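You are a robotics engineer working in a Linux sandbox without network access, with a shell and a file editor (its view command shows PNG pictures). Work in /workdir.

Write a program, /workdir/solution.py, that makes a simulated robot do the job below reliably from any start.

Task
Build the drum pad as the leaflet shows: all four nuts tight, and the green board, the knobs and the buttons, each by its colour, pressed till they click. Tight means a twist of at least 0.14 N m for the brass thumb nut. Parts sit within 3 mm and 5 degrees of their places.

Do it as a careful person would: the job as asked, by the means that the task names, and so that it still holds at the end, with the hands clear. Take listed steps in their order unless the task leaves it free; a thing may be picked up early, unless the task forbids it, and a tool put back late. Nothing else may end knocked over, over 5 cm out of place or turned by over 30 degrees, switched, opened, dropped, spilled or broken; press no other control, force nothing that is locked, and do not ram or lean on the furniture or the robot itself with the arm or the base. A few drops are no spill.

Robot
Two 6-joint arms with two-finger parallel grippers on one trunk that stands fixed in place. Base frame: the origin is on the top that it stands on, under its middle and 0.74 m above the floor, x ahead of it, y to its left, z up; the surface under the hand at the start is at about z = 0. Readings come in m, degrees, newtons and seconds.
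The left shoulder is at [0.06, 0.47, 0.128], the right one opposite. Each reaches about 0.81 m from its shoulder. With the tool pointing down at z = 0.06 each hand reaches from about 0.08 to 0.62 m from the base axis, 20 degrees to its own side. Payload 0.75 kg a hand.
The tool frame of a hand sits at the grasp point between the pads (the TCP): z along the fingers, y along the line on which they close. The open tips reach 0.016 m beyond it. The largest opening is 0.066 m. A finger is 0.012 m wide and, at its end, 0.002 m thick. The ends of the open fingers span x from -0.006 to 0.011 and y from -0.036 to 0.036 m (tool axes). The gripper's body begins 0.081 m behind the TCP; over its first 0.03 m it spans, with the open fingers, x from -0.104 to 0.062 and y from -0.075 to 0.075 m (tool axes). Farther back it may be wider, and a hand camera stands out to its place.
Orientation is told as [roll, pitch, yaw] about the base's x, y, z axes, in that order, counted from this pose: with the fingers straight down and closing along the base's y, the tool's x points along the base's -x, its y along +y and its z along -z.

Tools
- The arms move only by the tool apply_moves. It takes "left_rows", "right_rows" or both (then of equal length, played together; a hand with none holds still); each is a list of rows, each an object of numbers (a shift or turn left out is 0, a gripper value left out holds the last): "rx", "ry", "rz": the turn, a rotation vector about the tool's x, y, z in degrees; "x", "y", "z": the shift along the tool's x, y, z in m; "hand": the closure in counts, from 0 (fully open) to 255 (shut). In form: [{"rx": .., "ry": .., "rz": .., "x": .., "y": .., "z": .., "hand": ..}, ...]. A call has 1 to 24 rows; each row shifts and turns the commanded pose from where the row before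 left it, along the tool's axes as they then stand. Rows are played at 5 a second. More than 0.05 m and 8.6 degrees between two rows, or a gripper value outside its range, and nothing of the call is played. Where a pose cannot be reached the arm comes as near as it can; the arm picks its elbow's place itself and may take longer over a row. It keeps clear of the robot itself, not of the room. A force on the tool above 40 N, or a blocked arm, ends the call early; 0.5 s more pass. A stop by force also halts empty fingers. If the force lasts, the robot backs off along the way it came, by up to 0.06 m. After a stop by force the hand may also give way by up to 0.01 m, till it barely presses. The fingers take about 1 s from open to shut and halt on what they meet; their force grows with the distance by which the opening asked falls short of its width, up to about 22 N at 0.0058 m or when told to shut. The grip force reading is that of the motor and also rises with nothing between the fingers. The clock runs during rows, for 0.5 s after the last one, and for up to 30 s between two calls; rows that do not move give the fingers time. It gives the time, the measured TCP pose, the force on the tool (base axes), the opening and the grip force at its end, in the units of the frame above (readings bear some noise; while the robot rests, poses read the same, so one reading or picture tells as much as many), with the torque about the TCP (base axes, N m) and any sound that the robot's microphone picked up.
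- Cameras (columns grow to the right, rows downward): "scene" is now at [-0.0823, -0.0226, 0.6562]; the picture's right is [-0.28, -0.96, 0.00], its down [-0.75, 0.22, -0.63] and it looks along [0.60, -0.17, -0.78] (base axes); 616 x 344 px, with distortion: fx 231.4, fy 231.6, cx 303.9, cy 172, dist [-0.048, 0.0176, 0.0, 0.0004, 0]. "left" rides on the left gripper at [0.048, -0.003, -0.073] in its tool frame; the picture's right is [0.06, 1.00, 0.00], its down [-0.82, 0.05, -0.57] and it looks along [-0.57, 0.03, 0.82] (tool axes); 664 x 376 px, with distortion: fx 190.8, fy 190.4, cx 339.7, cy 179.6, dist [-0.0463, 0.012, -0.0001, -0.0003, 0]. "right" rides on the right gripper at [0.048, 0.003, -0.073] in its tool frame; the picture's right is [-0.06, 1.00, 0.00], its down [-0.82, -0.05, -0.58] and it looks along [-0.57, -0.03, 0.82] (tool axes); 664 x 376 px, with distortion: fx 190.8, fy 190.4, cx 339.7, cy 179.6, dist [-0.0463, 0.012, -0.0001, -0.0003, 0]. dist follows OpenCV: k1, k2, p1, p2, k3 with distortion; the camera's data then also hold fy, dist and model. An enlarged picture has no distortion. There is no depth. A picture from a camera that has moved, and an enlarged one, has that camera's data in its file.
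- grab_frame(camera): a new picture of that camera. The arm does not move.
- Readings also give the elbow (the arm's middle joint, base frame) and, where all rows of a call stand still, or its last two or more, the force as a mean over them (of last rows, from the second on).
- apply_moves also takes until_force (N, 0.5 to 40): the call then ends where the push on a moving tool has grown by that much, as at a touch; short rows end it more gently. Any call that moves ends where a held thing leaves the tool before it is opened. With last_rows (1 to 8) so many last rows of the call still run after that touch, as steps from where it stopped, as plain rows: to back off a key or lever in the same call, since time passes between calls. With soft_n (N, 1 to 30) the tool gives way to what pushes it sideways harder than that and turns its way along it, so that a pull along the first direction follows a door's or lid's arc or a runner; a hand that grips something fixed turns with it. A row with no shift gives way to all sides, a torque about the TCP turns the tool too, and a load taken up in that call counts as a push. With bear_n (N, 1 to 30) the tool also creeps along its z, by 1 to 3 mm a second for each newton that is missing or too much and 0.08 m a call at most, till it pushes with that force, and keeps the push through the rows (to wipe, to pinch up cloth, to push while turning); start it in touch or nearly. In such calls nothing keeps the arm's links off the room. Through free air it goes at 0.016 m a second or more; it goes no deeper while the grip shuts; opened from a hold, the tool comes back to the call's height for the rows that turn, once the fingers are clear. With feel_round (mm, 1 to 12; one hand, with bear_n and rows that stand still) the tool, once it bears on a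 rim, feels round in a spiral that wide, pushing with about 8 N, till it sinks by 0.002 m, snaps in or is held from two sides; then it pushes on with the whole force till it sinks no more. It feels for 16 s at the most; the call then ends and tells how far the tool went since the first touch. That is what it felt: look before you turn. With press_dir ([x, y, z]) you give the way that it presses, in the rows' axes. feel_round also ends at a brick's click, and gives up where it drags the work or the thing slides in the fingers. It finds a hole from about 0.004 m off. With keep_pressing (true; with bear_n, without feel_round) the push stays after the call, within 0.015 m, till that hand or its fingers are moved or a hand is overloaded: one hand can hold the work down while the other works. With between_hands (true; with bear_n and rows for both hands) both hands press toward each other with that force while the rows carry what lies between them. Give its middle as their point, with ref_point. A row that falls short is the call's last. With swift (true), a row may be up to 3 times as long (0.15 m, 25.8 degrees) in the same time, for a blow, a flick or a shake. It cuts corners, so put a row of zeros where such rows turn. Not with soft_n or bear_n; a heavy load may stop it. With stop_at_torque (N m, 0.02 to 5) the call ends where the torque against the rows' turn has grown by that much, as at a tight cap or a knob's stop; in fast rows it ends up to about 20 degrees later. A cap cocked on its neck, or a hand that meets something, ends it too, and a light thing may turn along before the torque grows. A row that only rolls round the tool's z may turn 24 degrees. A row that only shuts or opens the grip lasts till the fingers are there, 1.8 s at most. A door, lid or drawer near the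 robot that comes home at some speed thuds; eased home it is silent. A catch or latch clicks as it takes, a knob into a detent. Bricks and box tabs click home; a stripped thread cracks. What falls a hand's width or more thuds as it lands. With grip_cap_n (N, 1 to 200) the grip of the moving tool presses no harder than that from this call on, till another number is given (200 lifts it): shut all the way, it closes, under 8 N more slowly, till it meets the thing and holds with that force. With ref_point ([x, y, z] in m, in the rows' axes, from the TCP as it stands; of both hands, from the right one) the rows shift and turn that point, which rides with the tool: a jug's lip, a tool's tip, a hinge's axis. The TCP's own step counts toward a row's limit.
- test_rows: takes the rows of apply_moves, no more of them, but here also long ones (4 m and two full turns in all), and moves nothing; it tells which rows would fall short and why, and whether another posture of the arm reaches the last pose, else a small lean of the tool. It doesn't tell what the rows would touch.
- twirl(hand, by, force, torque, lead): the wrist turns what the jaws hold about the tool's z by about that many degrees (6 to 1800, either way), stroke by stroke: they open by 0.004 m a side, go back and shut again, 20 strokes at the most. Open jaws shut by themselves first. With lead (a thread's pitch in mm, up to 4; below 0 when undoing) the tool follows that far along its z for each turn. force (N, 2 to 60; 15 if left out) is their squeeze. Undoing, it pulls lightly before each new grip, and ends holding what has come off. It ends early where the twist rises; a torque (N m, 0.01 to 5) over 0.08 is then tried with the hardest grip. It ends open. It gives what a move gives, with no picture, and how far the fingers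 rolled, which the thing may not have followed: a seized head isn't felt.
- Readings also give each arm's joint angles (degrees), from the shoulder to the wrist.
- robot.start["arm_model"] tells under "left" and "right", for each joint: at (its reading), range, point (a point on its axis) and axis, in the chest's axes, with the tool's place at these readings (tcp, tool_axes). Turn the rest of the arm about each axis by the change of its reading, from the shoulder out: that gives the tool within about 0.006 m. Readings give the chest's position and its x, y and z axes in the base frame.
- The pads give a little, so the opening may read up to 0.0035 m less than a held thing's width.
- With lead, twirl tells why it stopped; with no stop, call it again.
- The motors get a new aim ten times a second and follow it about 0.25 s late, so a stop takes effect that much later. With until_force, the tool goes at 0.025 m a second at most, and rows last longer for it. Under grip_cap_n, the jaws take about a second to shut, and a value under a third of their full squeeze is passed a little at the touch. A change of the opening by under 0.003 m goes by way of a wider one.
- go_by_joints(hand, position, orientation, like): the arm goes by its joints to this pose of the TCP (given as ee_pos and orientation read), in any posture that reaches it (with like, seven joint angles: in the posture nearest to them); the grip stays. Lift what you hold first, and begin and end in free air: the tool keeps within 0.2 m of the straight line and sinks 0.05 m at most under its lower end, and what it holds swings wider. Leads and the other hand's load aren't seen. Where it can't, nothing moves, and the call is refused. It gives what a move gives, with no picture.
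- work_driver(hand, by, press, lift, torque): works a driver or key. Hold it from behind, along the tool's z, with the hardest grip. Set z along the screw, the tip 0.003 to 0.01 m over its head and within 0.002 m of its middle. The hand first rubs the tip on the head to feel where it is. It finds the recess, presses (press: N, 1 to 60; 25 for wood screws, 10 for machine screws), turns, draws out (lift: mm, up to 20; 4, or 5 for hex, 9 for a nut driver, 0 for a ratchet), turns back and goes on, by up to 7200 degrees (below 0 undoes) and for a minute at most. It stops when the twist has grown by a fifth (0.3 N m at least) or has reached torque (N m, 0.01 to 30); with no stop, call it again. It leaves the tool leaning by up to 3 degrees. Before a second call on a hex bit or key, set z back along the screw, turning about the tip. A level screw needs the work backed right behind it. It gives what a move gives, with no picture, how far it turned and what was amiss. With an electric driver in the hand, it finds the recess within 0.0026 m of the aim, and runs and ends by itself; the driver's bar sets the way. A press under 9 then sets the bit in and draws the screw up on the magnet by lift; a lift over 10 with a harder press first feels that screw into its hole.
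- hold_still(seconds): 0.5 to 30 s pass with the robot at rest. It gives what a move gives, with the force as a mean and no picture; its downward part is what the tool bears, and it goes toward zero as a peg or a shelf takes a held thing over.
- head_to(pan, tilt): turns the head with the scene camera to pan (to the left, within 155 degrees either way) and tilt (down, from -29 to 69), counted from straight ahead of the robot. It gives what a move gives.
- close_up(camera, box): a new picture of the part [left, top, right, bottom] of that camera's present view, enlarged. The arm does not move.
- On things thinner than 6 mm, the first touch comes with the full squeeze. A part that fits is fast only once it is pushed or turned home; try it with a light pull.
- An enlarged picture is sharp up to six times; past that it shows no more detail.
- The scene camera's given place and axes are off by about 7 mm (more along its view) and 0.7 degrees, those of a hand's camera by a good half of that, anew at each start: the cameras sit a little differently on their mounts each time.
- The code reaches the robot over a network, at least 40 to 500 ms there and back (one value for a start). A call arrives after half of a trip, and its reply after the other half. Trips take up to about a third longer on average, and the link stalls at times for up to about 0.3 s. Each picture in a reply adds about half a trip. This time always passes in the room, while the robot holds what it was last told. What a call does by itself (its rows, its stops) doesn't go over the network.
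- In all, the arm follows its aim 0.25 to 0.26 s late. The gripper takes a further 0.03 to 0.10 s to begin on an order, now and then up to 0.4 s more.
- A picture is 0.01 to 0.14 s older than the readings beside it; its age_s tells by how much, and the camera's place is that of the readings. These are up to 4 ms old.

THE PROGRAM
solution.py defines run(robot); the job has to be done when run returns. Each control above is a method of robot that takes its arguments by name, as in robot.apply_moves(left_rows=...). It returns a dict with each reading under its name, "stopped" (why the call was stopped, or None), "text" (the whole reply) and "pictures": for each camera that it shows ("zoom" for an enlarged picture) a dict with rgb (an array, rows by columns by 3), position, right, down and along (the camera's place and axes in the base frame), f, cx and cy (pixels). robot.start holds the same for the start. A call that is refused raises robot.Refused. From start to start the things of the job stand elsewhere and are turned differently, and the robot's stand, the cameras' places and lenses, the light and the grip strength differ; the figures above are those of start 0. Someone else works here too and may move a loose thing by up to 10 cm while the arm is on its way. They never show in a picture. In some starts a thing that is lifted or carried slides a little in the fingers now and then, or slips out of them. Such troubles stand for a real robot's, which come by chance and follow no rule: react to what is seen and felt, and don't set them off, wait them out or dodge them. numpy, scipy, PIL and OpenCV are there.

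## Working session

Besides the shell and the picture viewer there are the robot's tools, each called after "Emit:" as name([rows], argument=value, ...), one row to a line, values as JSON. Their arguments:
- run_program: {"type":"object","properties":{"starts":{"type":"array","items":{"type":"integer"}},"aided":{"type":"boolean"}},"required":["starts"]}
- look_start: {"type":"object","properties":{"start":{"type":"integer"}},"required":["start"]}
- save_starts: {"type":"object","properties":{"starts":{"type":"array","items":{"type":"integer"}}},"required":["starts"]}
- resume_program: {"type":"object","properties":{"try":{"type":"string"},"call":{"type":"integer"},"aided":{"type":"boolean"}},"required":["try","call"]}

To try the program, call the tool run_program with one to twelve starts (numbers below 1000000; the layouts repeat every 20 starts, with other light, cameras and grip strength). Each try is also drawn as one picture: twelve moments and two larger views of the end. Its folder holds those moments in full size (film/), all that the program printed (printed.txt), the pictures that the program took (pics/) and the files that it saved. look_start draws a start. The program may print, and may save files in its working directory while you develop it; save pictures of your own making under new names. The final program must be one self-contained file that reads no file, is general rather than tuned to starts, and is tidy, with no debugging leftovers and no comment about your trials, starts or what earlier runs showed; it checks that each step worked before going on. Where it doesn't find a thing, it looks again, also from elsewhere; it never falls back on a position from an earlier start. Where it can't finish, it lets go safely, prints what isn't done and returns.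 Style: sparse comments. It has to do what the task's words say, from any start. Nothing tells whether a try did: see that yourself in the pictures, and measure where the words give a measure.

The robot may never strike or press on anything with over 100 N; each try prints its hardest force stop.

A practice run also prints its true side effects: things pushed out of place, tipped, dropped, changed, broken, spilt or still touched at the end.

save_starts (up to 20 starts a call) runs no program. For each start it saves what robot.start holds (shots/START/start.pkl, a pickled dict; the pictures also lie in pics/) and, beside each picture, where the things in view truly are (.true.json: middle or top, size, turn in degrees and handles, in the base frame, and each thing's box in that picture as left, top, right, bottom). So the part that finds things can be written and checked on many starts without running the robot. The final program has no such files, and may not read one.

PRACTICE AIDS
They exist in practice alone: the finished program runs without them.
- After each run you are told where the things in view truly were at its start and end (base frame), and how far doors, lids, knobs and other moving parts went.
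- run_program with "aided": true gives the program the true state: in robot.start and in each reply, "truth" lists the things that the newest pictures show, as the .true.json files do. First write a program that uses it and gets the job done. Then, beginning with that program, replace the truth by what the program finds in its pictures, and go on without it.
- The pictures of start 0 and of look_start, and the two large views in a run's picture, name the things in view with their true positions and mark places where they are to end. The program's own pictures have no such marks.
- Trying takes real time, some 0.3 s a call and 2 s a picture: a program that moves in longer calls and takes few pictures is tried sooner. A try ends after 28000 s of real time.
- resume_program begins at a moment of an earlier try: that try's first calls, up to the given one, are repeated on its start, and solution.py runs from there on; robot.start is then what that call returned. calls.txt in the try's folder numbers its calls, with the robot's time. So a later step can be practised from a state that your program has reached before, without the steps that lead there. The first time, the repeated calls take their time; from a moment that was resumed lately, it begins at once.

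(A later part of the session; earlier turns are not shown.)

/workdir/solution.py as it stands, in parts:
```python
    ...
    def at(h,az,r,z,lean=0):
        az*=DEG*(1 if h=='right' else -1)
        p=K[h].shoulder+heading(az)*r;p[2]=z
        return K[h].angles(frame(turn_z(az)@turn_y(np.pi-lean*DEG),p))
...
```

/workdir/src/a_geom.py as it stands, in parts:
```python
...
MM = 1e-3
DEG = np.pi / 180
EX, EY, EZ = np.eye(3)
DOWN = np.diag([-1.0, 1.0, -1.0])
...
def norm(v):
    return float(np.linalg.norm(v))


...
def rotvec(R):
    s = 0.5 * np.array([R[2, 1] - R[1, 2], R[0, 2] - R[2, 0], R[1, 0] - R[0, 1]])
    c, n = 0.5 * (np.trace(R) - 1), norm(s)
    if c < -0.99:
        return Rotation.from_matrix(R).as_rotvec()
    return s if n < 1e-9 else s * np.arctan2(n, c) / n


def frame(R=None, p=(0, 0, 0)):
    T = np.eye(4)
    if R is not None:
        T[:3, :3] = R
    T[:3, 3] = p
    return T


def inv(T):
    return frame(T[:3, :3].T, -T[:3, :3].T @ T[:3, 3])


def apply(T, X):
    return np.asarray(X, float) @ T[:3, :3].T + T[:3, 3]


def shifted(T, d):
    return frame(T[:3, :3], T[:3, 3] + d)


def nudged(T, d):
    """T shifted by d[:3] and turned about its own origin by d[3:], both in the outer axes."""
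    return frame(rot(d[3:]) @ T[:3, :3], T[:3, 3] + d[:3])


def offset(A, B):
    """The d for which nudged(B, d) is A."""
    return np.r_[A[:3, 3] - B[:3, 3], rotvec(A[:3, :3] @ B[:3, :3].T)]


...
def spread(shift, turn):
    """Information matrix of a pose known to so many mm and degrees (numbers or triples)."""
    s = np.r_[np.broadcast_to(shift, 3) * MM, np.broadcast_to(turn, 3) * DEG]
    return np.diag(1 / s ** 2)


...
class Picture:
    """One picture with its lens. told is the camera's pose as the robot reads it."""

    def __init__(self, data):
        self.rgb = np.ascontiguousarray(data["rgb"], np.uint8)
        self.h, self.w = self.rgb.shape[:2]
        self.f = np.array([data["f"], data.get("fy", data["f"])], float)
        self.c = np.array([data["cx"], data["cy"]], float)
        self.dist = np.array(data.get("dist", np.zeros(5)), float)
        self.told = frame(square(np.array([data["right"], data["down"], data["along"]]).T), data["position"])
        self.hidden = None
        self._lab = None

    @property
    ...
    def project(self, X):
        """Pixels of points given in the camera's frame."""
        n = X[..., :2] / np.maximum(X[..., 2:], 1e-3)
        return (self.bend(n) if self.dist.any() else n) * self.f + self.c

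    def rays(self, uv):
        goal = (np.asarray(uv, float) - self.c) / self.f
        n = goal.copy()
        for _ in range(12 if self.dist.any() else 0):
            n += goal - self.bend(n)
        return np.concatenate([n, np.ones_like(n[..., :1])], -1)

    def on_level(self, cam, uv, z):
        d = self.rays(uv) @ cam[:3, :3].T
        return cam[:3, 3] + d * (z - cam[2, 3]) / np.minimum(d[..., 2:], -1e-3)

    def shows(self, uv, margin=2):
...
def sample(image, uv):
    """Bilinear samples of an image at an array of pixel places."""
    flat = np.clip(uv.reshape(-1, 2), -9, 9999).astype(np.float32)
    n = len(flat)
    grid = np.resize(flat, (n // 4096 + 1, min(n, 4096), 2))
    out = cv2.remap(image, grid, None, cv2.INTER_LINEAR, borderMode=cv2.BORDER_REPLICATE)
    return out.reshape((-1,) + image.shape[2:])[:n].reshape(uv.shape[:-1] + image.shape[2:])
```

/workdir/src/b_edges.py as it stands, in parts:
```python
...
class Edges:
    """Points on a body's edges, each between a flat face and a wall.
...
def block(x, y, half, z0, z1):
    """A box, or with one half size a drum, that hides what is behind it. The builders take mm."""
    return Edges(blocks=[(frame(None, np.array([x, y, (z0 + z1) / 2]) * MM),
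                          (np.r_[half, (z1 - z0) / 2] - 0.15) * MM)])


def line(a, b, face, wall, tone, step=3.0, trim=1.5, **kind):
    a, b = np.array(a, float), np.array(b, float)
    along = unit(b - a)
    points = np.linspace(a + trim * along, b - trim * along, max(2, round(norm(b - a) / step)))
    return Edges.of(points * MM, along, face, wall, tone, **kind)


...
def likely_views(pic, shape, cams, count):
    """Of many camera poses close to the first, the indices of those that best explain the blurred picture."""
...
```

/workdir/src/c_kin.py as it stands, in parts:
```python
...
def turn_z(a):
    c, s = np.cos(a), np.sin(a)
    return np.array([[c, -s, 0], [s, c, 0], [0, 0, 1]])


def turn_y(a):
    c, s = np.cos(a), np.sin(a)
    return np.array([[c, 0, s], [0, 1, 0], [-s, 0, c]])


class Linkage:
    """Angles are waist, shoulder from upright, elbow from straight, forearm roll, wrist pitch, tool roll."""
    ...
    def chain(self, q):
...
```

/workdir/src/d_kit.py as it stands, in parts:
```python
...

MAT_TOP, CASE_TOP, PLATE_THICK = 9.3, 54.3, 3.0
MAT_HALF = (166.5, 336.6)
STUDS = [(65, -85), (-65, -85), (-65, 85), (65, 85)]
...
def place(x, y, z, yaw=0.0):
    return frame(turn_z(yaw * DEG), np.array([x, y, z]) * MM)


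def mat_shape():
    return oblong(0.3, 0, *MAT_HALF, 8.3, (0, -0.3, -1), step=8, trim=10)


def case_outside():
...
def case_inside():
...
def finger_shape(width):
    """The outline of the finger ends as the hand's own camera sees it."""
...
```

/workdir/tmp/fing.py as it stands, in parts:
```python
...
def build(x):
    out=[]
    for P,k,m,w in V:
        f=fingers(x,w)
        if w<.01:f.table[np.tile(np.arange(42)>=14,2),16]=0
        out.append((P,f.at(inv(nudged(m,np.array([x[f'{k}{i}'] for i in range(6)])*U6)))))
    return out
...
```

View /workdir/tmp/a.png

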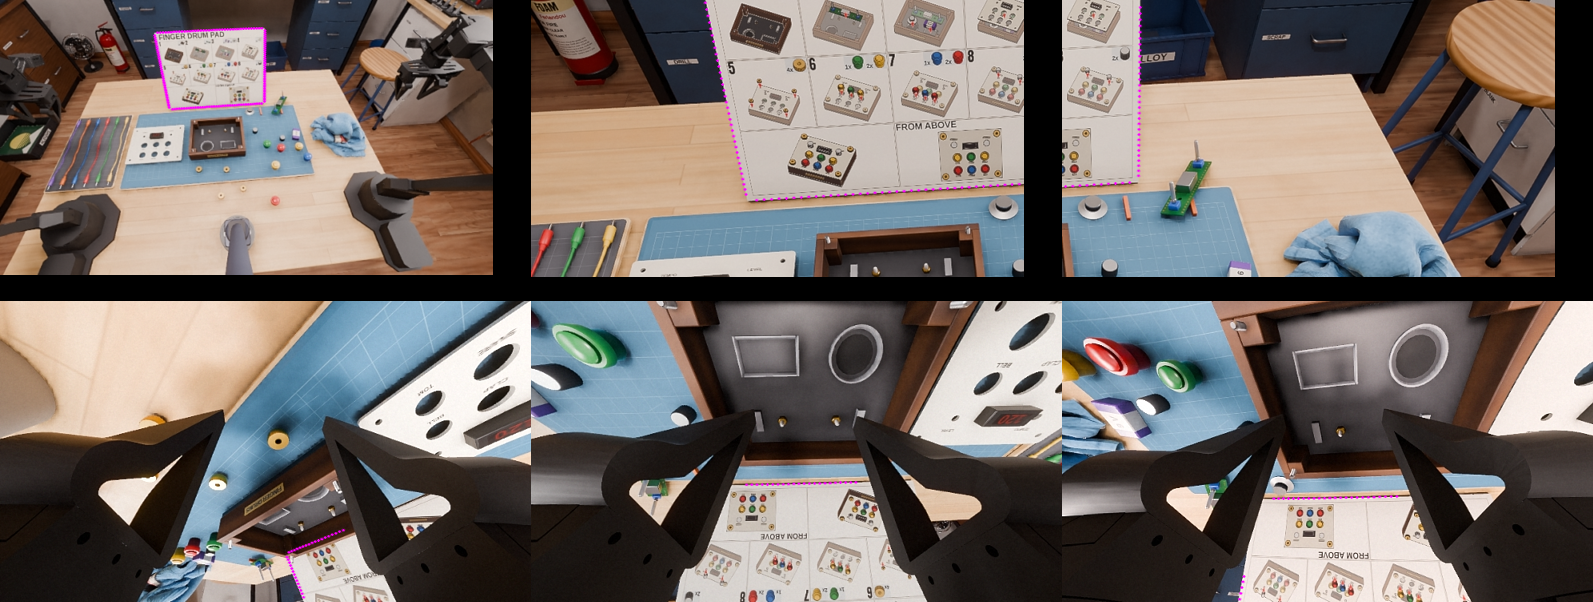

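```bash
cd /workdir; cat > src/f_bench.py <<'E'


# ---------------------------------------------------------------- what stands on the bench

class Trouble(Exception):
    """A step didn't work out."""


def distance(blocks, X):
    """How far each point is from the nearest of the boxes and drums; negative inside."""
    nearest = np.full(X.shape[:-1], 1.0)
    for B, half in blocks:
        a = (X - B[:3, 3]) @ B[:3, :3]
        if len(half) == 2:
            a = np.stack([np.hypot(a[..., 0], a[..., 1]), a[..., 2]], -1)
        d = np.abs(a) - half
        nearest = np.minimum(nearest, np.linalg.norm(np.maximum(d, 0), axis=-1) + np.minimum(d.max(-1), 0))
    return nearest


def hand_points(width):
    """Points on the fingers, the gripper's body and its camera, and the extra berth that each needs."""
    points = [(k * (5.5 + 0.33 * t), s * (width / 2 / MM + thick), 16 - t, 0.06 * t)
              for t in (0, 6, 13, 21, 31, 45, 62, 80) for k in (-1, 0, 1) for s in (1, -1) for thick in (0, 2 + 0.4 * t)]
    points += [(x, y, z, 8) for x in np.linspace(-104, 62, 6) for y in np.linspace(-75, 75, 5) for z in (-81, -135)
               if z == -81 or abs(y) == 75 or x in (-104, 62)]
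    points += [(x, y, -62, 6) for x in (36, 64) for y in (-22, 22)] + [(0, 0, -200, 60)]
    points = np.array(points) * MM
    return points[:, :3], points[:, 3]


class Bench:
    """The landmarks, the fixed obstacles and the parts. base is the robot's base frame."""

    def __init__(self, base, shoulders):
        self.base = base
        self.landmarks = mat_shape() + case_outside() + case_inside()
        self.parts = []
        leaflet = block(150, 0, (150, 213), 0, 305).at(frame(turn_y(29 * DEG), (0.192, 0, 0)))
        robot = block(0, 0, (32,), 0, 700) + block(0, 0, (58,), 0, 25)
        for x, y, _ in np.array(shoulders) / MM:
            robot += block(x, y, (104,), 0, 14) + block(x, y, (66,), 0, 150)
        solid = block(0, 0, (2000, 2000), -500, 0) + block(0, 0, np.add(MAT_HALF, 4), -50, MAT_TOP)
        solid += block(0, 0, (80, 100), 0, CASE_FLOOR) + case_outside() + leaflet + robot.at(base)
        for x, y in STUDS:
            solid += block(x, y, (3,), 0, STUD_TOP)
        self.fixtures = solid.blocks

    def part_blocks(self, without=()):
        return [b for part in self.parts if part not in without for b in part.blocks()]

    def obstacles(self, *without):
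        return self.fixtures + self.part_blocks(without)

    def cover(self, *without):
        """What may hide other things from a camera."""
        return Edges(blocks=self.landmarks.blocks + self.part_blocks(without))

    def sight(self):
        return self.landmarks + Edges(blocks=self.part_blocks())
E
cat > src/g_arm.py <<'E'


# ---------------------------------------------------------------- an arm

STIFFNESS = np.array([43.0, 265.0, 227.0, 78.0, 37.0, 10.4])
WIDEST = 0.066
FINGER_BOX = [230, 110, 450, 235]
ERROR_SPREAD = np.r_[np.array([3, 1, 1, 3, 3, 3]) * DEG,
                     np.array([10, 10, 4]) * MM, np.full(3, DEG), np.full(3, 1.5 * MM), np.full(3, 0.3 * DEG)]


def closure(width):
    return float(np.clip(255 * (1 - width / WIDEST), 0, 255))


class Arm:
    """One arm. q is its joint angles as read, command the pose that the rows have led to.

    error holds the offsets of the joints, of the arm's foot and of the hand, as learnt from pictures.
    """

    def __init__(self, robot, side, bench):
        self.robot, self.side, self.bench = robot, side, bench
        self.link = Linkage(robot.start, side)
        self.told_mount = inv(self.link.first_pose) @ Picture(robot.start["pictures"][side]).told
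        self.mount = self.told_mount
        self.error, self.doubt, self.sightings = np.zeros(18), np.diag(ERROR_SPREAD ** 2), []
        self.way, self.bias = np.zeros(6), np.zeros(6)
        self.held, self.sounds = None, ""
        self.random = np.random.default_rng(0)
        self.read(robot.start)
        self.lose_track()

    def read(self, reply):
        R = Rotation.from_euler("xyz", reply[self.side + "_orientation"], degrees=True).as_matrix() @ DOWN
        self.q = self.link.angles(frame(R, reply[self.side + "_ee_pos"]))
        self.width = reply[self.side + "_gripper_width"]
        self.force = np.array(reply[self.side + "_force"])

    def call(self, control, **arguments):
        reply = getattr(self.robot, control)(**arguments)
        self.read(reply)
        self.sounds += " ".join(row for row in reply["text"].lower().splitlines() if "sound" in row or "heard" in row)
        return reply

    # Where the hand truly is.

    def foot(self):
        shoulder = frame(None, self.link.shoulder)
        return nudged(self.bench.base @ shoulder, self.error[6:12]) @ inv(shoulder)

    def true(self, q):
        return self.foot() @ self.link.pose(q + self.error[:6]) @ nudged(np.eye(4), self.error[12:])

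    def solve(self, T):
        return self.link.angles(inv(self.foot()) @ T @ inv(nudged(np.eye(4), self.error[12:]))) - self.error[:6]

    def leeway(self, q):
        """How far the joints are from their limits."""
        return float(np.minimum(q - self.link.LOW, self.link.HIGH - q).min())

    @property
    def pose(self):
        return self.true(self.q)

    @property
    def shoulder(self):
        return apply(self.foot(), self.link.shoulder)

    def bearing(self, point):
        d = point - self.shoulder
        return np.arctan2(d[1], d[0])

    def jacobian(self, q, point=(0, 0, 0)):
        return np.kron(np.eye(2), self.foot()[:3, :3]) @ self.link.jacobian(q + self.error[:6], point)

    def error_slopes(self, q):
        T = self.true(q)
        of_foot = np.eye(6)
        of_foot[:3, 3:] = np.cross(np.eye(3), T[:3, 3] - self.shoulder).T
        return np.hstack([self.jacobian(q), of_foot, np.kron(np.eye(2), T[:3, :3])])

    def learn(self, found):
        """Refits the error to all sightings, trusting those most that were made in a like posture."""
        self.sightings = (self.sightings + [(self.q, found)])[-50:]
        for _ in range(3 if len(self.sightings) < 8 else 2):
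            H = np.diag(ERROR_SPREAD ** -2.0)
            b = -H @ self.error
            for q, seen in self.sightings:
                apart = min(1.0, 0.25 + norm(q - self.q) / (25 * DEG))
                W = seen.info @ np.linalg.inv(np.eye(6) + np.linalg.inv(spread(0.7 * apart, 0.15 * apart)) @ seen.info)
                J, r = self.error_slopes(q), offset(seen.pose, self.true(q))
                W = W if seen is found else W / (1 + r @ W @ r / 30)
                H, b = H + J.T @ W @ J, b + J.T @ W @ r
            self.doubt = np.linalg.inv(H)
            self.error = self.error + self.doubt @ b

    # Pictures.

    def picture(self, box=None):
        if box is None:
            pic = Picture(self.robot.grab_frame(camera=self.side)["pictures"][self.side])
        else:
            pic = Picture(self.robot.close_up(camera=self.side, box=box)["pictures"]["zoom"])
        self.q = self.link.angles(pic.told @ inv(self.told_mount))
        pic.cam = self.pose @ self.mount
        mask = np.zeros((pic.h, pic.w), np.uint8)
        outline = np.array([(6.2, -0.6, 16), (12.8, 12.6, -14), (22, 150, -25), (-100, 150, -100),
                            (-44, 9, -95), (-15.8, 2.3, -14), (-6, -0.6, 16)]) * MM + EY * self.width / 2
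        for s in (1, -1):
            cv2.fillPoly(mask, [np.int32(pic.project(apply(inv(self.mount), outline * [1, s, 1])).round())], 1)
        pic.hidden = mask > 0
        note_picture(pic, self)  #dbg
        return pic

    def zoom(self, point, radius):
        whole = Picture(self.robot.start["pictures"][self.side])
        return self.picture(whole.box_round(apply(inv(self.pose @ self.mount), point), radius))

    def find_fingers(self):
        """Measures how the camera sits on the hand."""
        pic = self.picture(FINGER_BOX)
        pic.hidden = None
        shape, prior = finger_shape(self.width), spread(3.5, 0.25)
        found = max((fit([(pic, np.eye(4))], shape, self.told_mount, prior, [30, 24, 16, 10, 6, 4, 2, 2], True,
                         shifted(self.told_mount, np.array([x, y, 0]) * MM)) for x in (-7, -2, 3) for y in (-4, 0, 4)),
                    key=lambda f: f.count)
        say("fingers", self.side, found.share, offset(found.pose, self.told_mount) / U6)  #dbg
        if found.share > 0.6:
            self.mount = found.pose
        return found.share > 0.6

    def look(self):
        """A whole picture, from which the arm also takes its bearings."""
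        pic = self.picture()
        self.carry_along()
        T, J, shape = self.pose, self.error_slopes(self.q), self.bench.sight()
        doubt = J @ self.doubt @ J.T + np.linalg.inv(spread(1.0, 0.25))
        blur = pic.f[0] * np.sqrt(np.diag(doubt)[:3].max() / 0.15 ** 2 + np.diag(doubt)[3:].max())
        guesses, reaches = [T], [4, 3, 2, 1.5]
        if blur > 3:
            guesses += [nudged(T, d) for d in self.random.multivariate_normal(np.zeros(6), 1.5 * doubt, int(min(30 * blur ** 2, 5000)))]
            guesses = [guesses[i] for i in likely_views(pic, shape, [G @ self.mount for G in guesses], 7 if blur > 6 else 2)]
            reaches = [10, 7, 5, 3, 2, 1.5]
        found = max((fit([(pic, self.mount)], shape, T, np.linalg.inv(4 * doubt), reaches, True, G) for G in guesses),
                    key=lambda f: f.count)
        pic.sure = found.share > 0.45 and found.count > (90 if blur > 6 else 25)
        say("look", self.side, blur, found.share, found.count, offset(found.pose, T) / U6, pic.sure)  #dbg
        if pic.sure:
            self.learn(found)
            pic.cam = self.pose @ self.mount
            self.carry_along()
        note_picture(pic, self, found)  #dbg
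        return pic

    def carry_along(self):
        if self.held:
            self.held.pose = self.pose @ self.held.in_hand

    # Moving. Each joint rests anywhere within a band of friction round its command.

    def slack(self, q):
        """The middle and the half width of the band by which the command leads each joint."""
        T, axes, origins = self.link.chain(q)
        lever = np.cross(axes, apply(T, (0, 0, -0.1)) - origins)[:, 2]
        arm = np.cross(axes, origins[3] - origins)[:, 2]
        middle = -(lever * [0, 1.2, 1.0, 4.0, 9.0, 0] + arm * [0, 1.2, 1.0, 0, 0, 0]) * DEG
        return middle, np.array([0.25, 0, 0.38, 0.1, 0.1, 0.2]) * DEG + np.abs(middle) * [0, 0.62, 0, 0, 0, 0]

    def lose_track(self):
        """After a move that the robot steered itself, the command is only roughly known."""
        self.command, self.tracked = self.link.pose(self.q + self.slack(self.q)[0]), False
        self.bias = np.zeros(6)

    def play(self, commands, width=None, rest=1, **options):
        """Leads the command through the given poses. Returns the last reply."""
        rows = []
        for T in commands:
            d, begin = offset(T, self.command), self.command
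            pieces = int(max(norm(d[:3]) / 0.0495, norm(d[3:]) / (8.5 * DEG))) + 1
            for k in range(1, pieces + 1):
                goal = nudged(begin, d * k / pieces)
                step, self.command = inv(self.command) @ goal, goal
                numbers = np.r_[step[:3, 3], rotvec(step[:3, :3]) / DEG].round(6)
                rows.append(dict(zip(("x", "y", "z", "rx", "ry", "rz"), numbers.tolist())))
        rows += [{"x": 0.0} for _ in range(rest)]
        if width is not None:
            rows[0]["hand"] = closure(width)
        for k in range(0, len(rows), 24):
            reply = self.call("apply_moves", **{self.side + "_rows": rows[k:k + 24]}, **options)
            if reply["stopped"] or "out of reach" in reply["text"]:
                say("STOPPED", reply["stopped"], extra(reply))  #dbg
                self.lose_track()
                break
        note_move(self, reply)  #dbg
        self.carry_along()
        return reply

    def follow(self, path, width=None, rest=1):
        """Takes the joints along a path, with the command ahead of them by what friction takes."""
        commands, last = [], self.q
        for q in path:
            self.way = np.where(np.abs(q - last) > 0.03 * DEG, np.sign(q - last), self.way)
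            middle, half = self.slack(q)
            commands.append(self.link.pose(q + middle + half * self.way))
            last = q
        if self.play(commands, width, rest)["stopped"]:
            raise Trouble("the %s arm met something" % self.side)
        self.bias = last - self.q
        note_follow(self, last)  #dbg

    def slide(self, T, pace=0.012, width=None, rest=1):
        """Moves the hand in a straight line."""
        begin = self.pose
        d = offset(T, begin)
        n = int(max(norm(d[:3]) / pace, norm(d[3:]) / (6 * DEG))) + 1
        path = [self.solve(nudged(begin, d * t)) for t in np.r_[0.1, 1:n + 1] / n]
        self.follow([q for q in path if self.leeway(q) > -3 * DEG] or [self.q], width, rest)

    def creep(self, goal, point=(0, 0, 0), pace=0.003, free=True):
        """Takes a point of the tool to a goal close by. Rows that only shift are followed most exactly."""
        middle, half = self.slack(self.q)
        J, q, command, commands = self.jacobian(self.q, point), self.q, self.command, []
        begin = apply(self.pose, point)
        n = int(norm(goal - begin) / pace) + 1
        for k in range(1, n + 1):
            told = self.link.angles(command)
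            per_shift = np.linalg.inv(self.link.jacobian(told))[:, :3]
            lead, wanted = told - middle - self.bias - q, begin + (goal - begin) * k / n - apply(self.true(q), point)
            best = np.zeros(3)
            for size in np.array([10, 5, 2, 0.7, 0.2]) * MM:
                shifts = np.vstack([best, best + self.random.normal(0, size, (400, 3))])
                leads = lead + shifts @ per_shift.T
                miss = (leads - np.clip(leads, -half, half)) @ J[:3].T - wanted
                best = shifts[np.argmin(miss ** 2 @ [1, 1, 0.5] + 0.015 * MM * np.linalg.norm(shifts, axis=1))]
            if self.leeway(self.link.angles(shifted(command, best))) < -4 * DEG:
                break
            command = shifted(command, best)
            aim = self.link.angles(command) - middle - self.bias
            q = np.clip(q, aim - half, aim + half)
            commands.append(command)
        if self.play(commands)["stopped"]:
            raise Trouble("the %s arm met something" % self.side)
        if free:
            self.bias = self.bias + q - self.q
        say("  creep", (goal - begin) / MM, "miss", (apply(self.pose, point) - goal) / MM)  #dbg
        return apply(self.pose, point) - goal

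    def settle(self, goal, point=(0, 0, 0), within=0.5 * MM, tries=4):
        for _ in range(tries):
            if norm((apply(self.pose, point) - goal) * [1, 1, 0.4]) < within:
                break
            self.creep(goal, point)

    def outline(self, width):
        points, berth = hand_points(width)
        if self.held:
            load = apply(self.held.in_hand, self.held.kind.corners)
            points, berth = np.vstack([points, load]), np.r_[berth, np.zeros(len(load))]
        return points, berth

    def clearance(self, poses, width, blocks):
        points, berth = self.outline(width)
        poses = np.array(poses)
        X = points @ poses[:, :3, :3].transpose(0, 2, 1) + poses[:, None, :3, 3]
        return (distance(blocks, X) - berth).min(1)

    def route(self, q, width):
        """A path to q that arches over, or draws back from, what is in the way."""
        blocks = self.bench.obstacles(self.held)
        t = np.linspace(0, 1, 41)[:, None]
        straight, arch = self.q + (q - self.q) * (1 - np.cos(np.pi * t)) / 2, np.minimum(1.5 * np.sin(np.pi * t), 1)
        choices = []
        for up, back in ((0, 0), (3, 0), (6, 0), (10, 0), (6, 12), (16, 0), (12, 25), (24, 0), (24, 25)):
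            path = straight + arch * np.array([0, -up - 0.6 * back, back, 0, up - 0.4 * back, 0]) * DEG
            path = np.clip(path, np.minimum(self.link.LOW, straight), np.maximum(self.link.HIGH, straight))
            poses = np.array([self.true(p) for p in path])
            room = self.clearance(poses, width, blocks)
            from_ends = [room[k] - MM + 0.3 * np.linalg.norm(poses[:, :2, 3] - poses[k, :2, 3], axis=1) for k in (0, -1)]
            lack = (np.minimum(np.minimum(*from_ends), 0.022) - room).max()
            choices.append((lack, path, poses))
            if lack <= 0:
                break
        lack, path, poses = min(choices, key=lambda c: c[0])
        if lack > 0.015:
            raise Trouble("the %s arm has no clear way" % self.side)
        steps = [offset(B, A) for A, B in zip(poses, poses[1:])]
        gone = np.cumsum([0] + [max(norm(d[:3]) / 0.042, norm(d[3:]) / (7.8 * DEG), 1e-6) for d in steps])
        pace = np.r_[0.35, 0.7, np.ones(max(0, int(np.ceil(gone[-1] - 1.85)))), 0.6, 0.2]
        marks = np.cumsum(pace) / pace.sum() * gone[-1]
        return np.stack([np.interp(marks, gone, column) for column in path.T], 1)

    def regain_track(self):
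        T = self.link.pose(np.maximum(self.q + self.slack(self.q)[0], self.link.LOW))
        angles = Rotation.from_matrix(T[:3, :3] @ DOWN).as_euler("xyz", degrees=True)
        try:
            self.call("go_by_joints", hand=self.side, position=T[:3, 3].tolist(), orientation=angles.tolist())
            self.command, self.tracked = T, True
        except self.robot.Refused as refusal:
            say("REFUSED", refusal)  #dbg
            self.lose_track()

    def travel(self, T, width=None):
        """Moves the hand through free air."""
        if not self.tracked:
            self.regain_track()
        self.follow(self.route(self.solve(T), max(self.width, width or 0)), width)

    def over(self, point, lean=0.0, turn=0.0):
        """The tool pose at a point that leans outward and is turned from the arm's bearing by so much."""
        return frame(turn_z(self.bearing(point) + turn) @ turn_y(np.pi - lean), point)

    def park(self):
        outward = np.sign(self.link.shoulder[1])
        self.travel(self.over(apply(self.foot(), self.link.shoulder + [0.26, 0.07 * outward, 0.11])))

    def set_opening(self, width, **options):
        self.play([], width, 1, **options)
E
python3 - <<'E'
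import re
p='/workdir/src/a_geom.py';s=open(p).read()
s=s.replace('''        self.hidden = None
        self._lab = None
''','''        self.cam, self.hidden, self.sure = self.told, None, False
        self._lab = None
''').replace('''    """One picture with its lens. told is the camera's pose as the robot reads it."""''','''    """One picture with its lens. told is the camera's pose as the robot reads it, cam the true one."""''')
s=s.replace('''    def on_level(self, cam, uv, z):
        d = self.rays(uv) @ cam[:3, :3].T
        return cam[:3, 3] + d * (z - cam[2, 3]) / np.minimum(d[..., 2:], -1e-3)
''','''    def pixels(self, X):
        return self.project(apply(inv(self.cam), X))

    def on_level(self, uv, z):
        d = self.rays(uv) @ self.cam[:3, :3].T
        return self.cam[:3, 3] + d * (z - self.cam[2, 3]) / np.minimum(d[..., 2:], -1e-3)

    def box_round(self, centre, radius):
        """The part of the picture to enlarge for a ball given in the camera's frame."""
        uv = self.project(centre + radius * np.vstack([np.eye(3), -np.eye(3)]))
        size = np.array([self.w, self.h])
        span = size * np.clip((np.ptp(uv, axis=0) / size).max(), 1 / 6, 0.8)
        corner = np.clip(self.project(centre) - span / 2, 0, size - span)
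        return [int(v) for v in np.r_[corner, corner + span]]
''')
open(p,'w').write(s)
p='/workdir/src/d_kit.py';s=open(p).read()
s=s.replace("MAT_TOP, CASE_TOP, PLATE_THICK = 9.3, 54.3, 3.0","MAT_TOP, CASE_FLOOR, CASE_TOP, STUD_TOP, PLATE_THICK = 9.3, 17.3, 54.3, 68.0, 3.0")
open(p,'w').write(s)
E
cat > src/h_head.py <<'E'


# ---------------------------------------------------------------- the head camera

def rough_kit(pic):
    """The kit's pose in the base frame, from the blue mat with the dark case in its middle."""
    x, y = np.mgrid[-200:201:5, -370:371:5]
    on_mat, on_case = (np.abs(x) < MAT_HALF[0]) & (np.abs(y) < MAT_HALF[1]), (np.abs(x - 15) < 95) & (np.abs(y) < 103)
    pattern = np.dstack([on_mat & ~on_case, 0.5 * on_case]).astype(np.float32)
    grid = np.dstack([*np.mgrid[-50:801:5, -650:651:5], np.full((171, 261), MAT_TOP)]) * MM
    found = []
    for yaw in np.arange(-30, 31, 3) * DEG:
        lab = sample(pic.lab, pic.pixels(grid @ turn_z(yaw).T))
        blue = np.tanh((np.percentile(lab[..., 2], 60) - 18 - lab[..., 2]) / 5)
        dark = np.tanh((0.55 * np.percentile(lab[..., 0], 60) - lab[..., 0]) / 8)
        match = cv2.matchTemplate(np.dstack([blue, 0.5 * dark]).astype(np.float32), pattern, cv2.TM_CCOEFF_NORMED)
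        i, j = np.unravel_index(match.argmax(), match.shape)
        found.append((match[i, j], frame(turn_z(yaw), turn_z(yaw) @ (grid[i + 40, j + 74] * [1, 1, 0]))))
    return max(found, key=lambda f: f[0])[1]


class Head:
    def __init__(self, robot, bench):
        self.robot, self.bench = robot, bench
        self.whole, self.correction = None, np.eye(4)

    def picture(self, box):
        pic = Picture(self.robot.close_up(camera="scene", box=box)["pictures"]["zoom"])
        pic.cam = self.correction @ pic.told
        note_picture(pic)  #dbg
        return pic

    def zoom(self, point, radius):
        return self.picture(self.whole.box_round(apply(inv(self.correction @ self.whole.told), point), radius))

    def find_kit(self):
        for pan, tilt in ((-5, 56), (-12, 50), (8, 50), (0, 42)):
            self.robot.head_to(pan=pan, tilt=tilt)
            self.whole = Picture(self.robot.grab_frame(camera="scene")["pictures"]["scene"])
            self.correction = inv(rough_kit(self.whole))
            views = [(pic, pic.cam) for pic in (self.zoom(np.array([0, y, 0.02]), 0.2) for y in (-0.15, 0.15))]
            found = max((fit(views, self.bench.landmarks, np.eye(4), spread(20, 0.8), [20, 14, 10, 6, 4, 2, 1.5],
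                             guess=place(x, y, 0)) for x in (-8, 8) for y in (-8, 8)), key=lambda f: f.count)
            say("kit", found.share, inv(self.correction)[:3, 3] / MM, offset(found.pose, np.eye(4)) / U6)  #dbg
            if found.share > 0.45:
                self.correction = inv(found.pose) @ self.correction
                self.whole.cam = self.correction @ self.whole.told
                level = turn_z(rotvec(self.correction[:3, :3])[2])
                self.bench.locate(frame(level, (self.whole.cam[:3, 3] - level @ self.whole.told[:3, 3]) * [1, 1, 0]))
                return
        raise Trouble("the case wasn't found")

    def tiles(self):
        """Enlarged pictures that together show the bench as far as the arms reach."""
        spots = [(x, y, 0) for x in (0.56, 0.32, 0.11) for y in (-0.26, 0.2)]
        return [self.zoom(apply(self.bench.base, spot), 0.165) for spot in spots]
E
python3 - <<'E'
p='/workdir/src/f_bench.py';s=open(p).read()
a=s.index('    def __init__(self, base, shoulders):');b=s.index('    def part_blocks')
s=s[:a]+'''    def __init__(self, shoulders):
        self.landmarks = mat_shape() + case_outside() + case_inside()
        self.parts = []
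        self.stand = block(0, 0, (2000, 2000), -500, 0) + block(0, 0, (32,), 0, 700) + block(0, 0, (58,), 0, 25)
        for x, y, _ in np.array(shoulders) / MM:
            self.stand += block(x, y, (104,), 0, 14) + block(x, y, (66,), 0, 150)
        self.base, self.fixtures = np.eye(4), self.stand.blocks

    def locate(self, base):
        solid = block(0, 0, np.add(MAT_HALF, 4), -50, MAT_TOP) + block(0, 0, (80, 100), 0, CASE_FLOOR) + case_outside()
        for x, y in STUDS:
            solid += block(x, y, (3,), 0, STUD_TOP)
        leaflet = block(150, 0, (150, 213), 0, 305).at(frame(turn_y(29 * DEG), (0.192, 0, 0)))
        self.base, self.fixtures = base, (self.stand.at(base) + solid + leaflet).blocks

'''+s[b:]
open(p,'w').write(s)
E
cat > dbg.py <<'E'
import pickle as _pk, time as _tm, os as _os
np.set_printoptions(precision=2, suppress=True, linewidth=200)
U6 = np.r_[[MM] * 3, [DEG] * 3]
class _D: t = 0.0; n = 0; truth = {}; log = None; txt = None; robot = None; echo = False
def _fmt(v):
    if isinstance(v, (float, np.floating)): return '%.2f' % v
    if isinstance(v, np.ndarray): return '[' + ' '.join('%.1f' % x for x in v.ravel()) + ']'
    return str(v)
def say(*a):
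    s = '%d %.0f ' % (_D.n, _D.t) + ' '.join(map(_fmt, a))
    if _D.txt: _D.txt.write(s + '\n'); _D.txt.flush()
    elif _D.echo: print(s)
def note(*a):
    if _D.log: _pk.dump((_D.n,) + a, _D.log); _D.log.flush()
def extra(r):
    return ' | '.join(l for l in r['text'].splitlines() if not l.startswith(('t:', 'left_', 'right_', 'chest', 'head pan')) and 'joints allow' not in l)
def note_picture(pic, arm=None, found=None):
    pic.n = _D.n
    note('pic', dict(cam=pic.cam, side=arm and arm.side, q=arm and arm.q, mount=arm and arm.mount, width=arm and arm.width,
                     hidden=None if pic.hidden is None else cv2.imencode('.png', pic.hidden.astype(np.uint8))[1],
                     found=found and (found.pose, found.info, found.share, found.count), error=arm and arm.error, base=arm and arm.bench.base))
def note_move(arm, reply): note('move', dict(side=arm.side, command=arm.command, q=arm.q, tracked=arm.tracked, force=arm.force, pose=arm.pose))
def note_follow(arm, last): note('follow', dict(side=arm.side, goal=last, way=arm.way, qc=arm.link.angles(arm.command), q=arm.q, tracked=arm.tracked, held=arm.held and arm.held.kind.name))
class Spy:
    def __init__(s, robot):
        s._r, s.start, s.Refused = robot, robot.start, robot.Refused
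        _D.log, _D.txt, _D.robot = open('log.pkl', 'wb'), open('say.txt', 'w'), s
        _D.truth = robot.start.get('truth'); note('start', robot.start)
    def __getattr__(s, name):
        f = getattr(s._r, name)
        def g(**k):
            _D.n += 1
            r = f(**k)
            _D.t = r.get('t', _D.t)
            if r.get('truth'): _D.truth = r['truth']
            note('call', name, k, {a: b for a, b in r.items() if a != 'pictures'})
            if 't' in r and extra(r): say('   >', name, extra(r)[:400])
            return r
        return g
E
cat > build.py <<'E'
"""python3 build.py [final | experiment.py]"""
import glob,sys,re
src=''.join(open(f).read() for f in sorted(glob.glob('/workdir/src/*.py')))
mode=sys.argv[1] if len(sys.argv)>1 else ''
if mode=='final':
    src=''.join(l for l in src.splitlines(True) if not l.rstrip().endswith('#dbg'))
else:
    src+='\n'+open('/workdir/dbg.py').read()+'\n'+(open(mode).read() if mode else '')
    src+='\n_run=run\ndef run(robot):\n    t0=_tm.time()\n    try:_run(Spy(robot))\n    finally:print("sim %.0f real %.0f cpu %.0f calls %d"%(_D.t,_tm.time()-t0,_tm.process_time(),_D.n))\n'
compile(src,'solution.py','exec');open('/workdir/solution.py','w').write(src);print(len(src.splitlines()),'lines')
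E
mkdir -p exp; cat > exp/e1.py <<'E'
def run(robot):
    bench=Bench([Linkage(robot.start,s).shoulder for s in('left','right')])
    L,R=(Arm(robot,s,bench) for s in('left','right'))
    L.park();R.park()
    head=Head(robot,bench);head.find_kit();tr={}
    robot.grab_frame(camera='scene');truth=list(_D.truth)
    head.tiles();head.zoom(np.array([.26,0,.13]),.16)
    pl=[t for t in truth if t['name']=='top plate'][0]['centre'];c=np.array([pl[0],pl[1]-.232,0]);note('truth',truth,c)
    R.travel(R.over(np.array([-.12,-.2,.17])),.04);R.find_fingers()
    for p,lean,turn in(((-.03,-.03,.15),10,0),((-.05,-.12,.12),0,50),((0,0,.12),30,0),((-.02,-.1,.12),0,-50),((-.15,-.17,.1),10,0)):
        R.travel(R.over(np.array(p),lean*DEG,turn*DEG),WIDEST);R.look()
    say(R.error/np.r_[[DEG]*6,U6,U6])
    k=0
    for t in sorted(truth,key=lambda t:R.bearing(np.array(t['centre'])-c)):
        if t['name']=='top plate':continue
        p=np.array(t['centre'])-c;k+=1
        for lean in((0,20,35,45) if k%2 else (25,35,45,0)):
            T=R.over(p,lean*DEG);H=shifted(T,-T[:3,2]*(.055 if 'board' in t['name'] else .03)+[0,0,.015])
            if R.leeway(R.solve(H))>5*DEG and R.clearance([H],WIDEST,bench.obstacles())[0]>.005:break
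        else:continue
        R.travel(H);R.look();R.zoom(p,.075 if 'board' in t['name'] else .035);note('part',t,p);say(t['name'],lean)
        if k%3==0:
            g=H[:3,3]-[0,0,.012];R.settle(g,within=.3*MM);R.zoom(p,.035);note('part',t,p)
    for p,lean,turn,z in(((.036,-.03,.1),25,20,(.036,0,.03)),((-.065,-.085,.1),10,0,(-.065,-.085,.06)),((-.09,-.12,.1),35,0,(-.065,-.085,.06)),((-.03,0,.1),25,0,(-.03,0,.02))):
        R.travel(R.over(np.array(p),lean*DEG,turn*DEG),WIDEST);R.look();R.zoom(np.array(z),.04 if z[1]==0 else .015)
E
python3 build.py exp/e1.py
```

```text
1002 lines
```

Emit:
run_program(starts=[17], aided=true)

```text
start 17: the program ran to its end; ended at 106 s after 100 calls; force stops 0; side effects: none; picture: runs/008_start17/film.png
truly, at the start (base frame, m): block battery middle [0.374, -0.282, 0.017], turned 179.0 degrees; small loudspeaker middle [0.545, -0.348, 0.014], turned 43.0 degrees; top plate middle [0.39, 0.232, 0.029], turned -90.0 degrees; encoder board middle [0.525, -0.23, 0.038], turned -90.0 degrees; brass thumb nut middle [0.229, 0.103, 0.016], turned 41.0 degrees; brass thumb nut middle [0.143, 0.086, 0.007], turned -161.0 degrees; brass thumb nut middle [0.191, -0.041, 0.007], turned 166.0 degrees; brass thumb nut middle [0.105, -0.021, 0.007], turned 146.0 degrees; yellow arcade button middle [0.189, -0.207, 0.014], turned 79.0 degrees; green arcade button middle [0.326, -0.187, 0.023], turned -15.0 degrees; yellow arcade button middle [0.334, -0.356, 0.014], turned -180.0 degrees; red arcade button middle [0.329, -0.233, 0.023], turned -90.0 degrees; blue arcade button middle [0.108, -0.278, 0.014], turned -5.0 degrees; red arcade button middle [0.166, -0.151, 0.014], turned -164.0 degrees; encoder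 knob middle [0.388, -0.136, 0.018], turned -99.0 degrees; encoder knob middle [0.393, -0.245, 0.018], turned -90.0 degrees
truly, at the end (base frame, m): block battery middle [0.358, -0.282, 0.017], turned -180.0 degrees; top plate middle [0.39, 0.232, 0.029], turned -90.0 degrees; encoder board middle [0.526, -0.23, 0.038], turned -89.0 degrees; brass thumb nut middle [0.229, 0.103, 0.016], turned 41.0 degrees; brass thumb nut middle [0.143, 0.086, 0.007], turned -161.0 degrees; brass thumb nut middle [0.191, -0.041, 0.007], turned 166.0 degrees; brass thumb nut middle [0.105, -0.021, 0.007], turned 146.0 degrees; yellow arcade button middle [0.185, -0.209, 0.014], turned 86.0 degrees; green arcade button middle [0.234, -0.208, 0.023], turned -93.0 degrees; yellow arcade button middle [0.334, -0.356, 0.014], turned -180.0 degrees; red arcade button middle [0.302, -0.244, 0.023], turned -68.0 degrees; blue arcade button middle [0.108, -0.278, 0.014], turned -5.0 degrees; red arcade button middle [0.166, -0.151, 0.014], turned -164.0 degrees; encoder knob middle [0.388, -0.136, 0.018], turned -99.0 degrees; encoder knob middle [0.393, -0.245, 0.018], turned -90.0 degrees; walnut case middle [0.39, 0.0, 0.038], turned -90.0 degrees
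sim 106 real 211 cpu 3 calls 100
```

```bash
cd /workdir; cat runs/008_start17/say.txt; head -12 runs/008_start17/calls.txt | cut -c1-150; ls runs/008_start17/pics | grep png | head -20 | tr '\n' ' '
```

```text
8 7 kit 0.87 [390.0 -5.0 0.0] [-1.0 -1.5 -1.0 0.5 -0.1 -0.4]
18 14 fingers right 0.87 [-3.9 2.9 3.5 0.1 0.0 -0.0]
20 17 look right 38.09 0.87 388.62 [1.6 -25.6 -1.2 -1.9 3.5 -1.6] True
22 20 look right 2.87 0.72 305.15 [4.1 -0.6 -0.2 -0.1 -0.2 -0.1] True
24 23 look right 2.77 0.79 306.96 [-0.1 0.3 -0.4 -0.0 0.0 0.1] True
26 27 look right 2.31 0.91 313.79 [-1.8 0.9 0.6 0.0 0.1 -0.0] True
28 30 look right 2.52 0.54 191.95 [-1.4 -1.5 1.4 0.1 0.2 0.1] True
28 30 [-0.9 -0.5 0.7 1.3 3.2 0.6 7.9 -8.9 0.7 0.1 0.5 -0.1 3.3 -0.5 0.1 -0.0 0.1 0.0]
30 34 look right 3.43 0.00 0.00 [0.0 0.0 0.0 0.0 0.0 0.0] False
31 34 small loudspeaker 0
33 37 look right 3.21 0.40 12.66 [1.0 -0.3 1.2 0.3 -0.2 -0.1] False
34 37 yellow arcade button 25
36 40 look right 2.49 0.91 34.39 [0.2 -0.9 1.5 0.1 -0.4 0.1] True
37 40 encoder board 0
38 43   creep [7.1 3.0 15.2] miss [-0.8 0.4 -0.5]
39 44   creep [0.8 -0.4 0.5] miss [0.9 -0.3 0.1]
40 45   creep [-0.9 0.3 -0.1] miss [1.0 -0.3 0.1]
41 46   creep [-1.0 0.3 -0.1] miss [0.7 -0.3 -0.4]
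44 49 look right 2.25 0.66 38.09 [0.3 0.4 -0.2 0.4 0.1 0.1] True
45 49 block battery 25
47 52 look right 1.87 0.69 43.97 [-0.8 -0.3 -0.3 0.1 -0.1 0.1] True
48 52 encoder knob 0
50 55 look right 1.89 0.69 145.33 [-0.7 0.5 -0.4 -0.0 -0.2 0.2] True
51 55 red arcade button 25
52 57   creep [7.6 7.0 0.4] miss [-0.7 -1.5 -1.7]
53 58   creep [0.7 1.5 1.7] miss [0.2 0.0 -0.4]
56 60 look right 1.57 0.68 109.59 [0.4 -1.0 0.0 -0.1 -0.0 -0.0] True
57 60 encoder knob 20
59 63 look right 1.66 0.55 133.46 [-0.6 0.8 -0.5 0.0 -0.1 0.2] True
60 63 green arcade button 25
62 66 look right 1.79 0.48 45.93 [-0.1 -0.5 -0.7 -0.0 -0.1 -0.1] True
63 66 yellow arcade button 0
64 68   creep [4.0 8.9 -1.6] miss [-0.1 -1.3 -0.7]
65 69   creep [0.1 1.3 0.7] miss [0.1 0.7 0.4]
66 70   creep [-0.1 -0.7 -0.4] miss [0.0 0.7 0.5]
67 71   creep [-0.0 -0.7 -0.5] miss [-0.1 0.5 0.3]
70 74 look right 1.75 0.10 14.14 [-0.2 -0.0 -0.9 0.1 -0.1 -0.0] False
71 74 red arcade button 25
73 76 look right 1.70 0.19 7.89 [0.0 0.1 0.0 -0.1 -0.1 0.0] False
74 76 brass thumb nut 0
76 79 look right 1.82 0.13 4.68 [0.1 -0.2 -0.7 -0.2 -0.1 0.0] False
77 79 brass thumb nut 25
78 82   creep [3.2 12.3 19.8] miss [0.7 -0.5 -2.7]
79 84   creep [-0.7 0.5 2.7] miss [-1.3 0.5 0.0]
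80 85   creep [1.3 -0.5 -0.0] miss [-1.4 0.3 0.0]
81 86   creep [1.4 -0.3 -0.0] miss [-0.1 -0.2 -0.2]
84 90 look right 1.80 0.44 20.23 [0.0 -0.5 0.1 -0.0 -0.1 -0.1] False
85 90 blue arcade button 0
87 93 look right 1.93 0.15 2.82 [0.0 -0.1 -0.4 -0.1 0.0 -0.0] False
88 93 brass thumb nut 25
90 97 look right 1.65 0.78 269.85 [-0.1 0.0 -0.2 -0.1 -0.0 -0.1] True
93 100 look right 1.57 0.70 272.57 [-0.1 0.2 0.3 -0.0 0.1 0.1] True
96 102 look right 1.62 0.49 167.11 [-0.8 0.9 -1.0 0.4 0.1 0.1] True
99 106 look right 1.58 0.68 254.68 [0.7 -0.2 -0.4 -0.1 -0.0 -0.1] True
1 0.9 s go_by_joints
2 2.8 s apply_moves
3 3.7 s go_by_joints
4 5.6 s apply_moves
5 6.9 s head_to
6 7.2 s grab_frame
7 7.7 s close_up
8 7.9 s close_up
9 8.6 s grab_frame
10 8.9 s close_up
11 9.2 s close_up
12 9.5 s close_up
000_left.png 000_right.png 000_scene.png 007_scene.png 008_zoom.png 009_zoom.png 010_scene.png 011_zoom.png 012_zoom.png 013_zoom.png 014_zoom.png 015_zoom.png 016_zoom.png 017_zoom.png 020_zoom.png 022_right.png 025_right.png 027_right.png 030_right.png 032_right.png 
```

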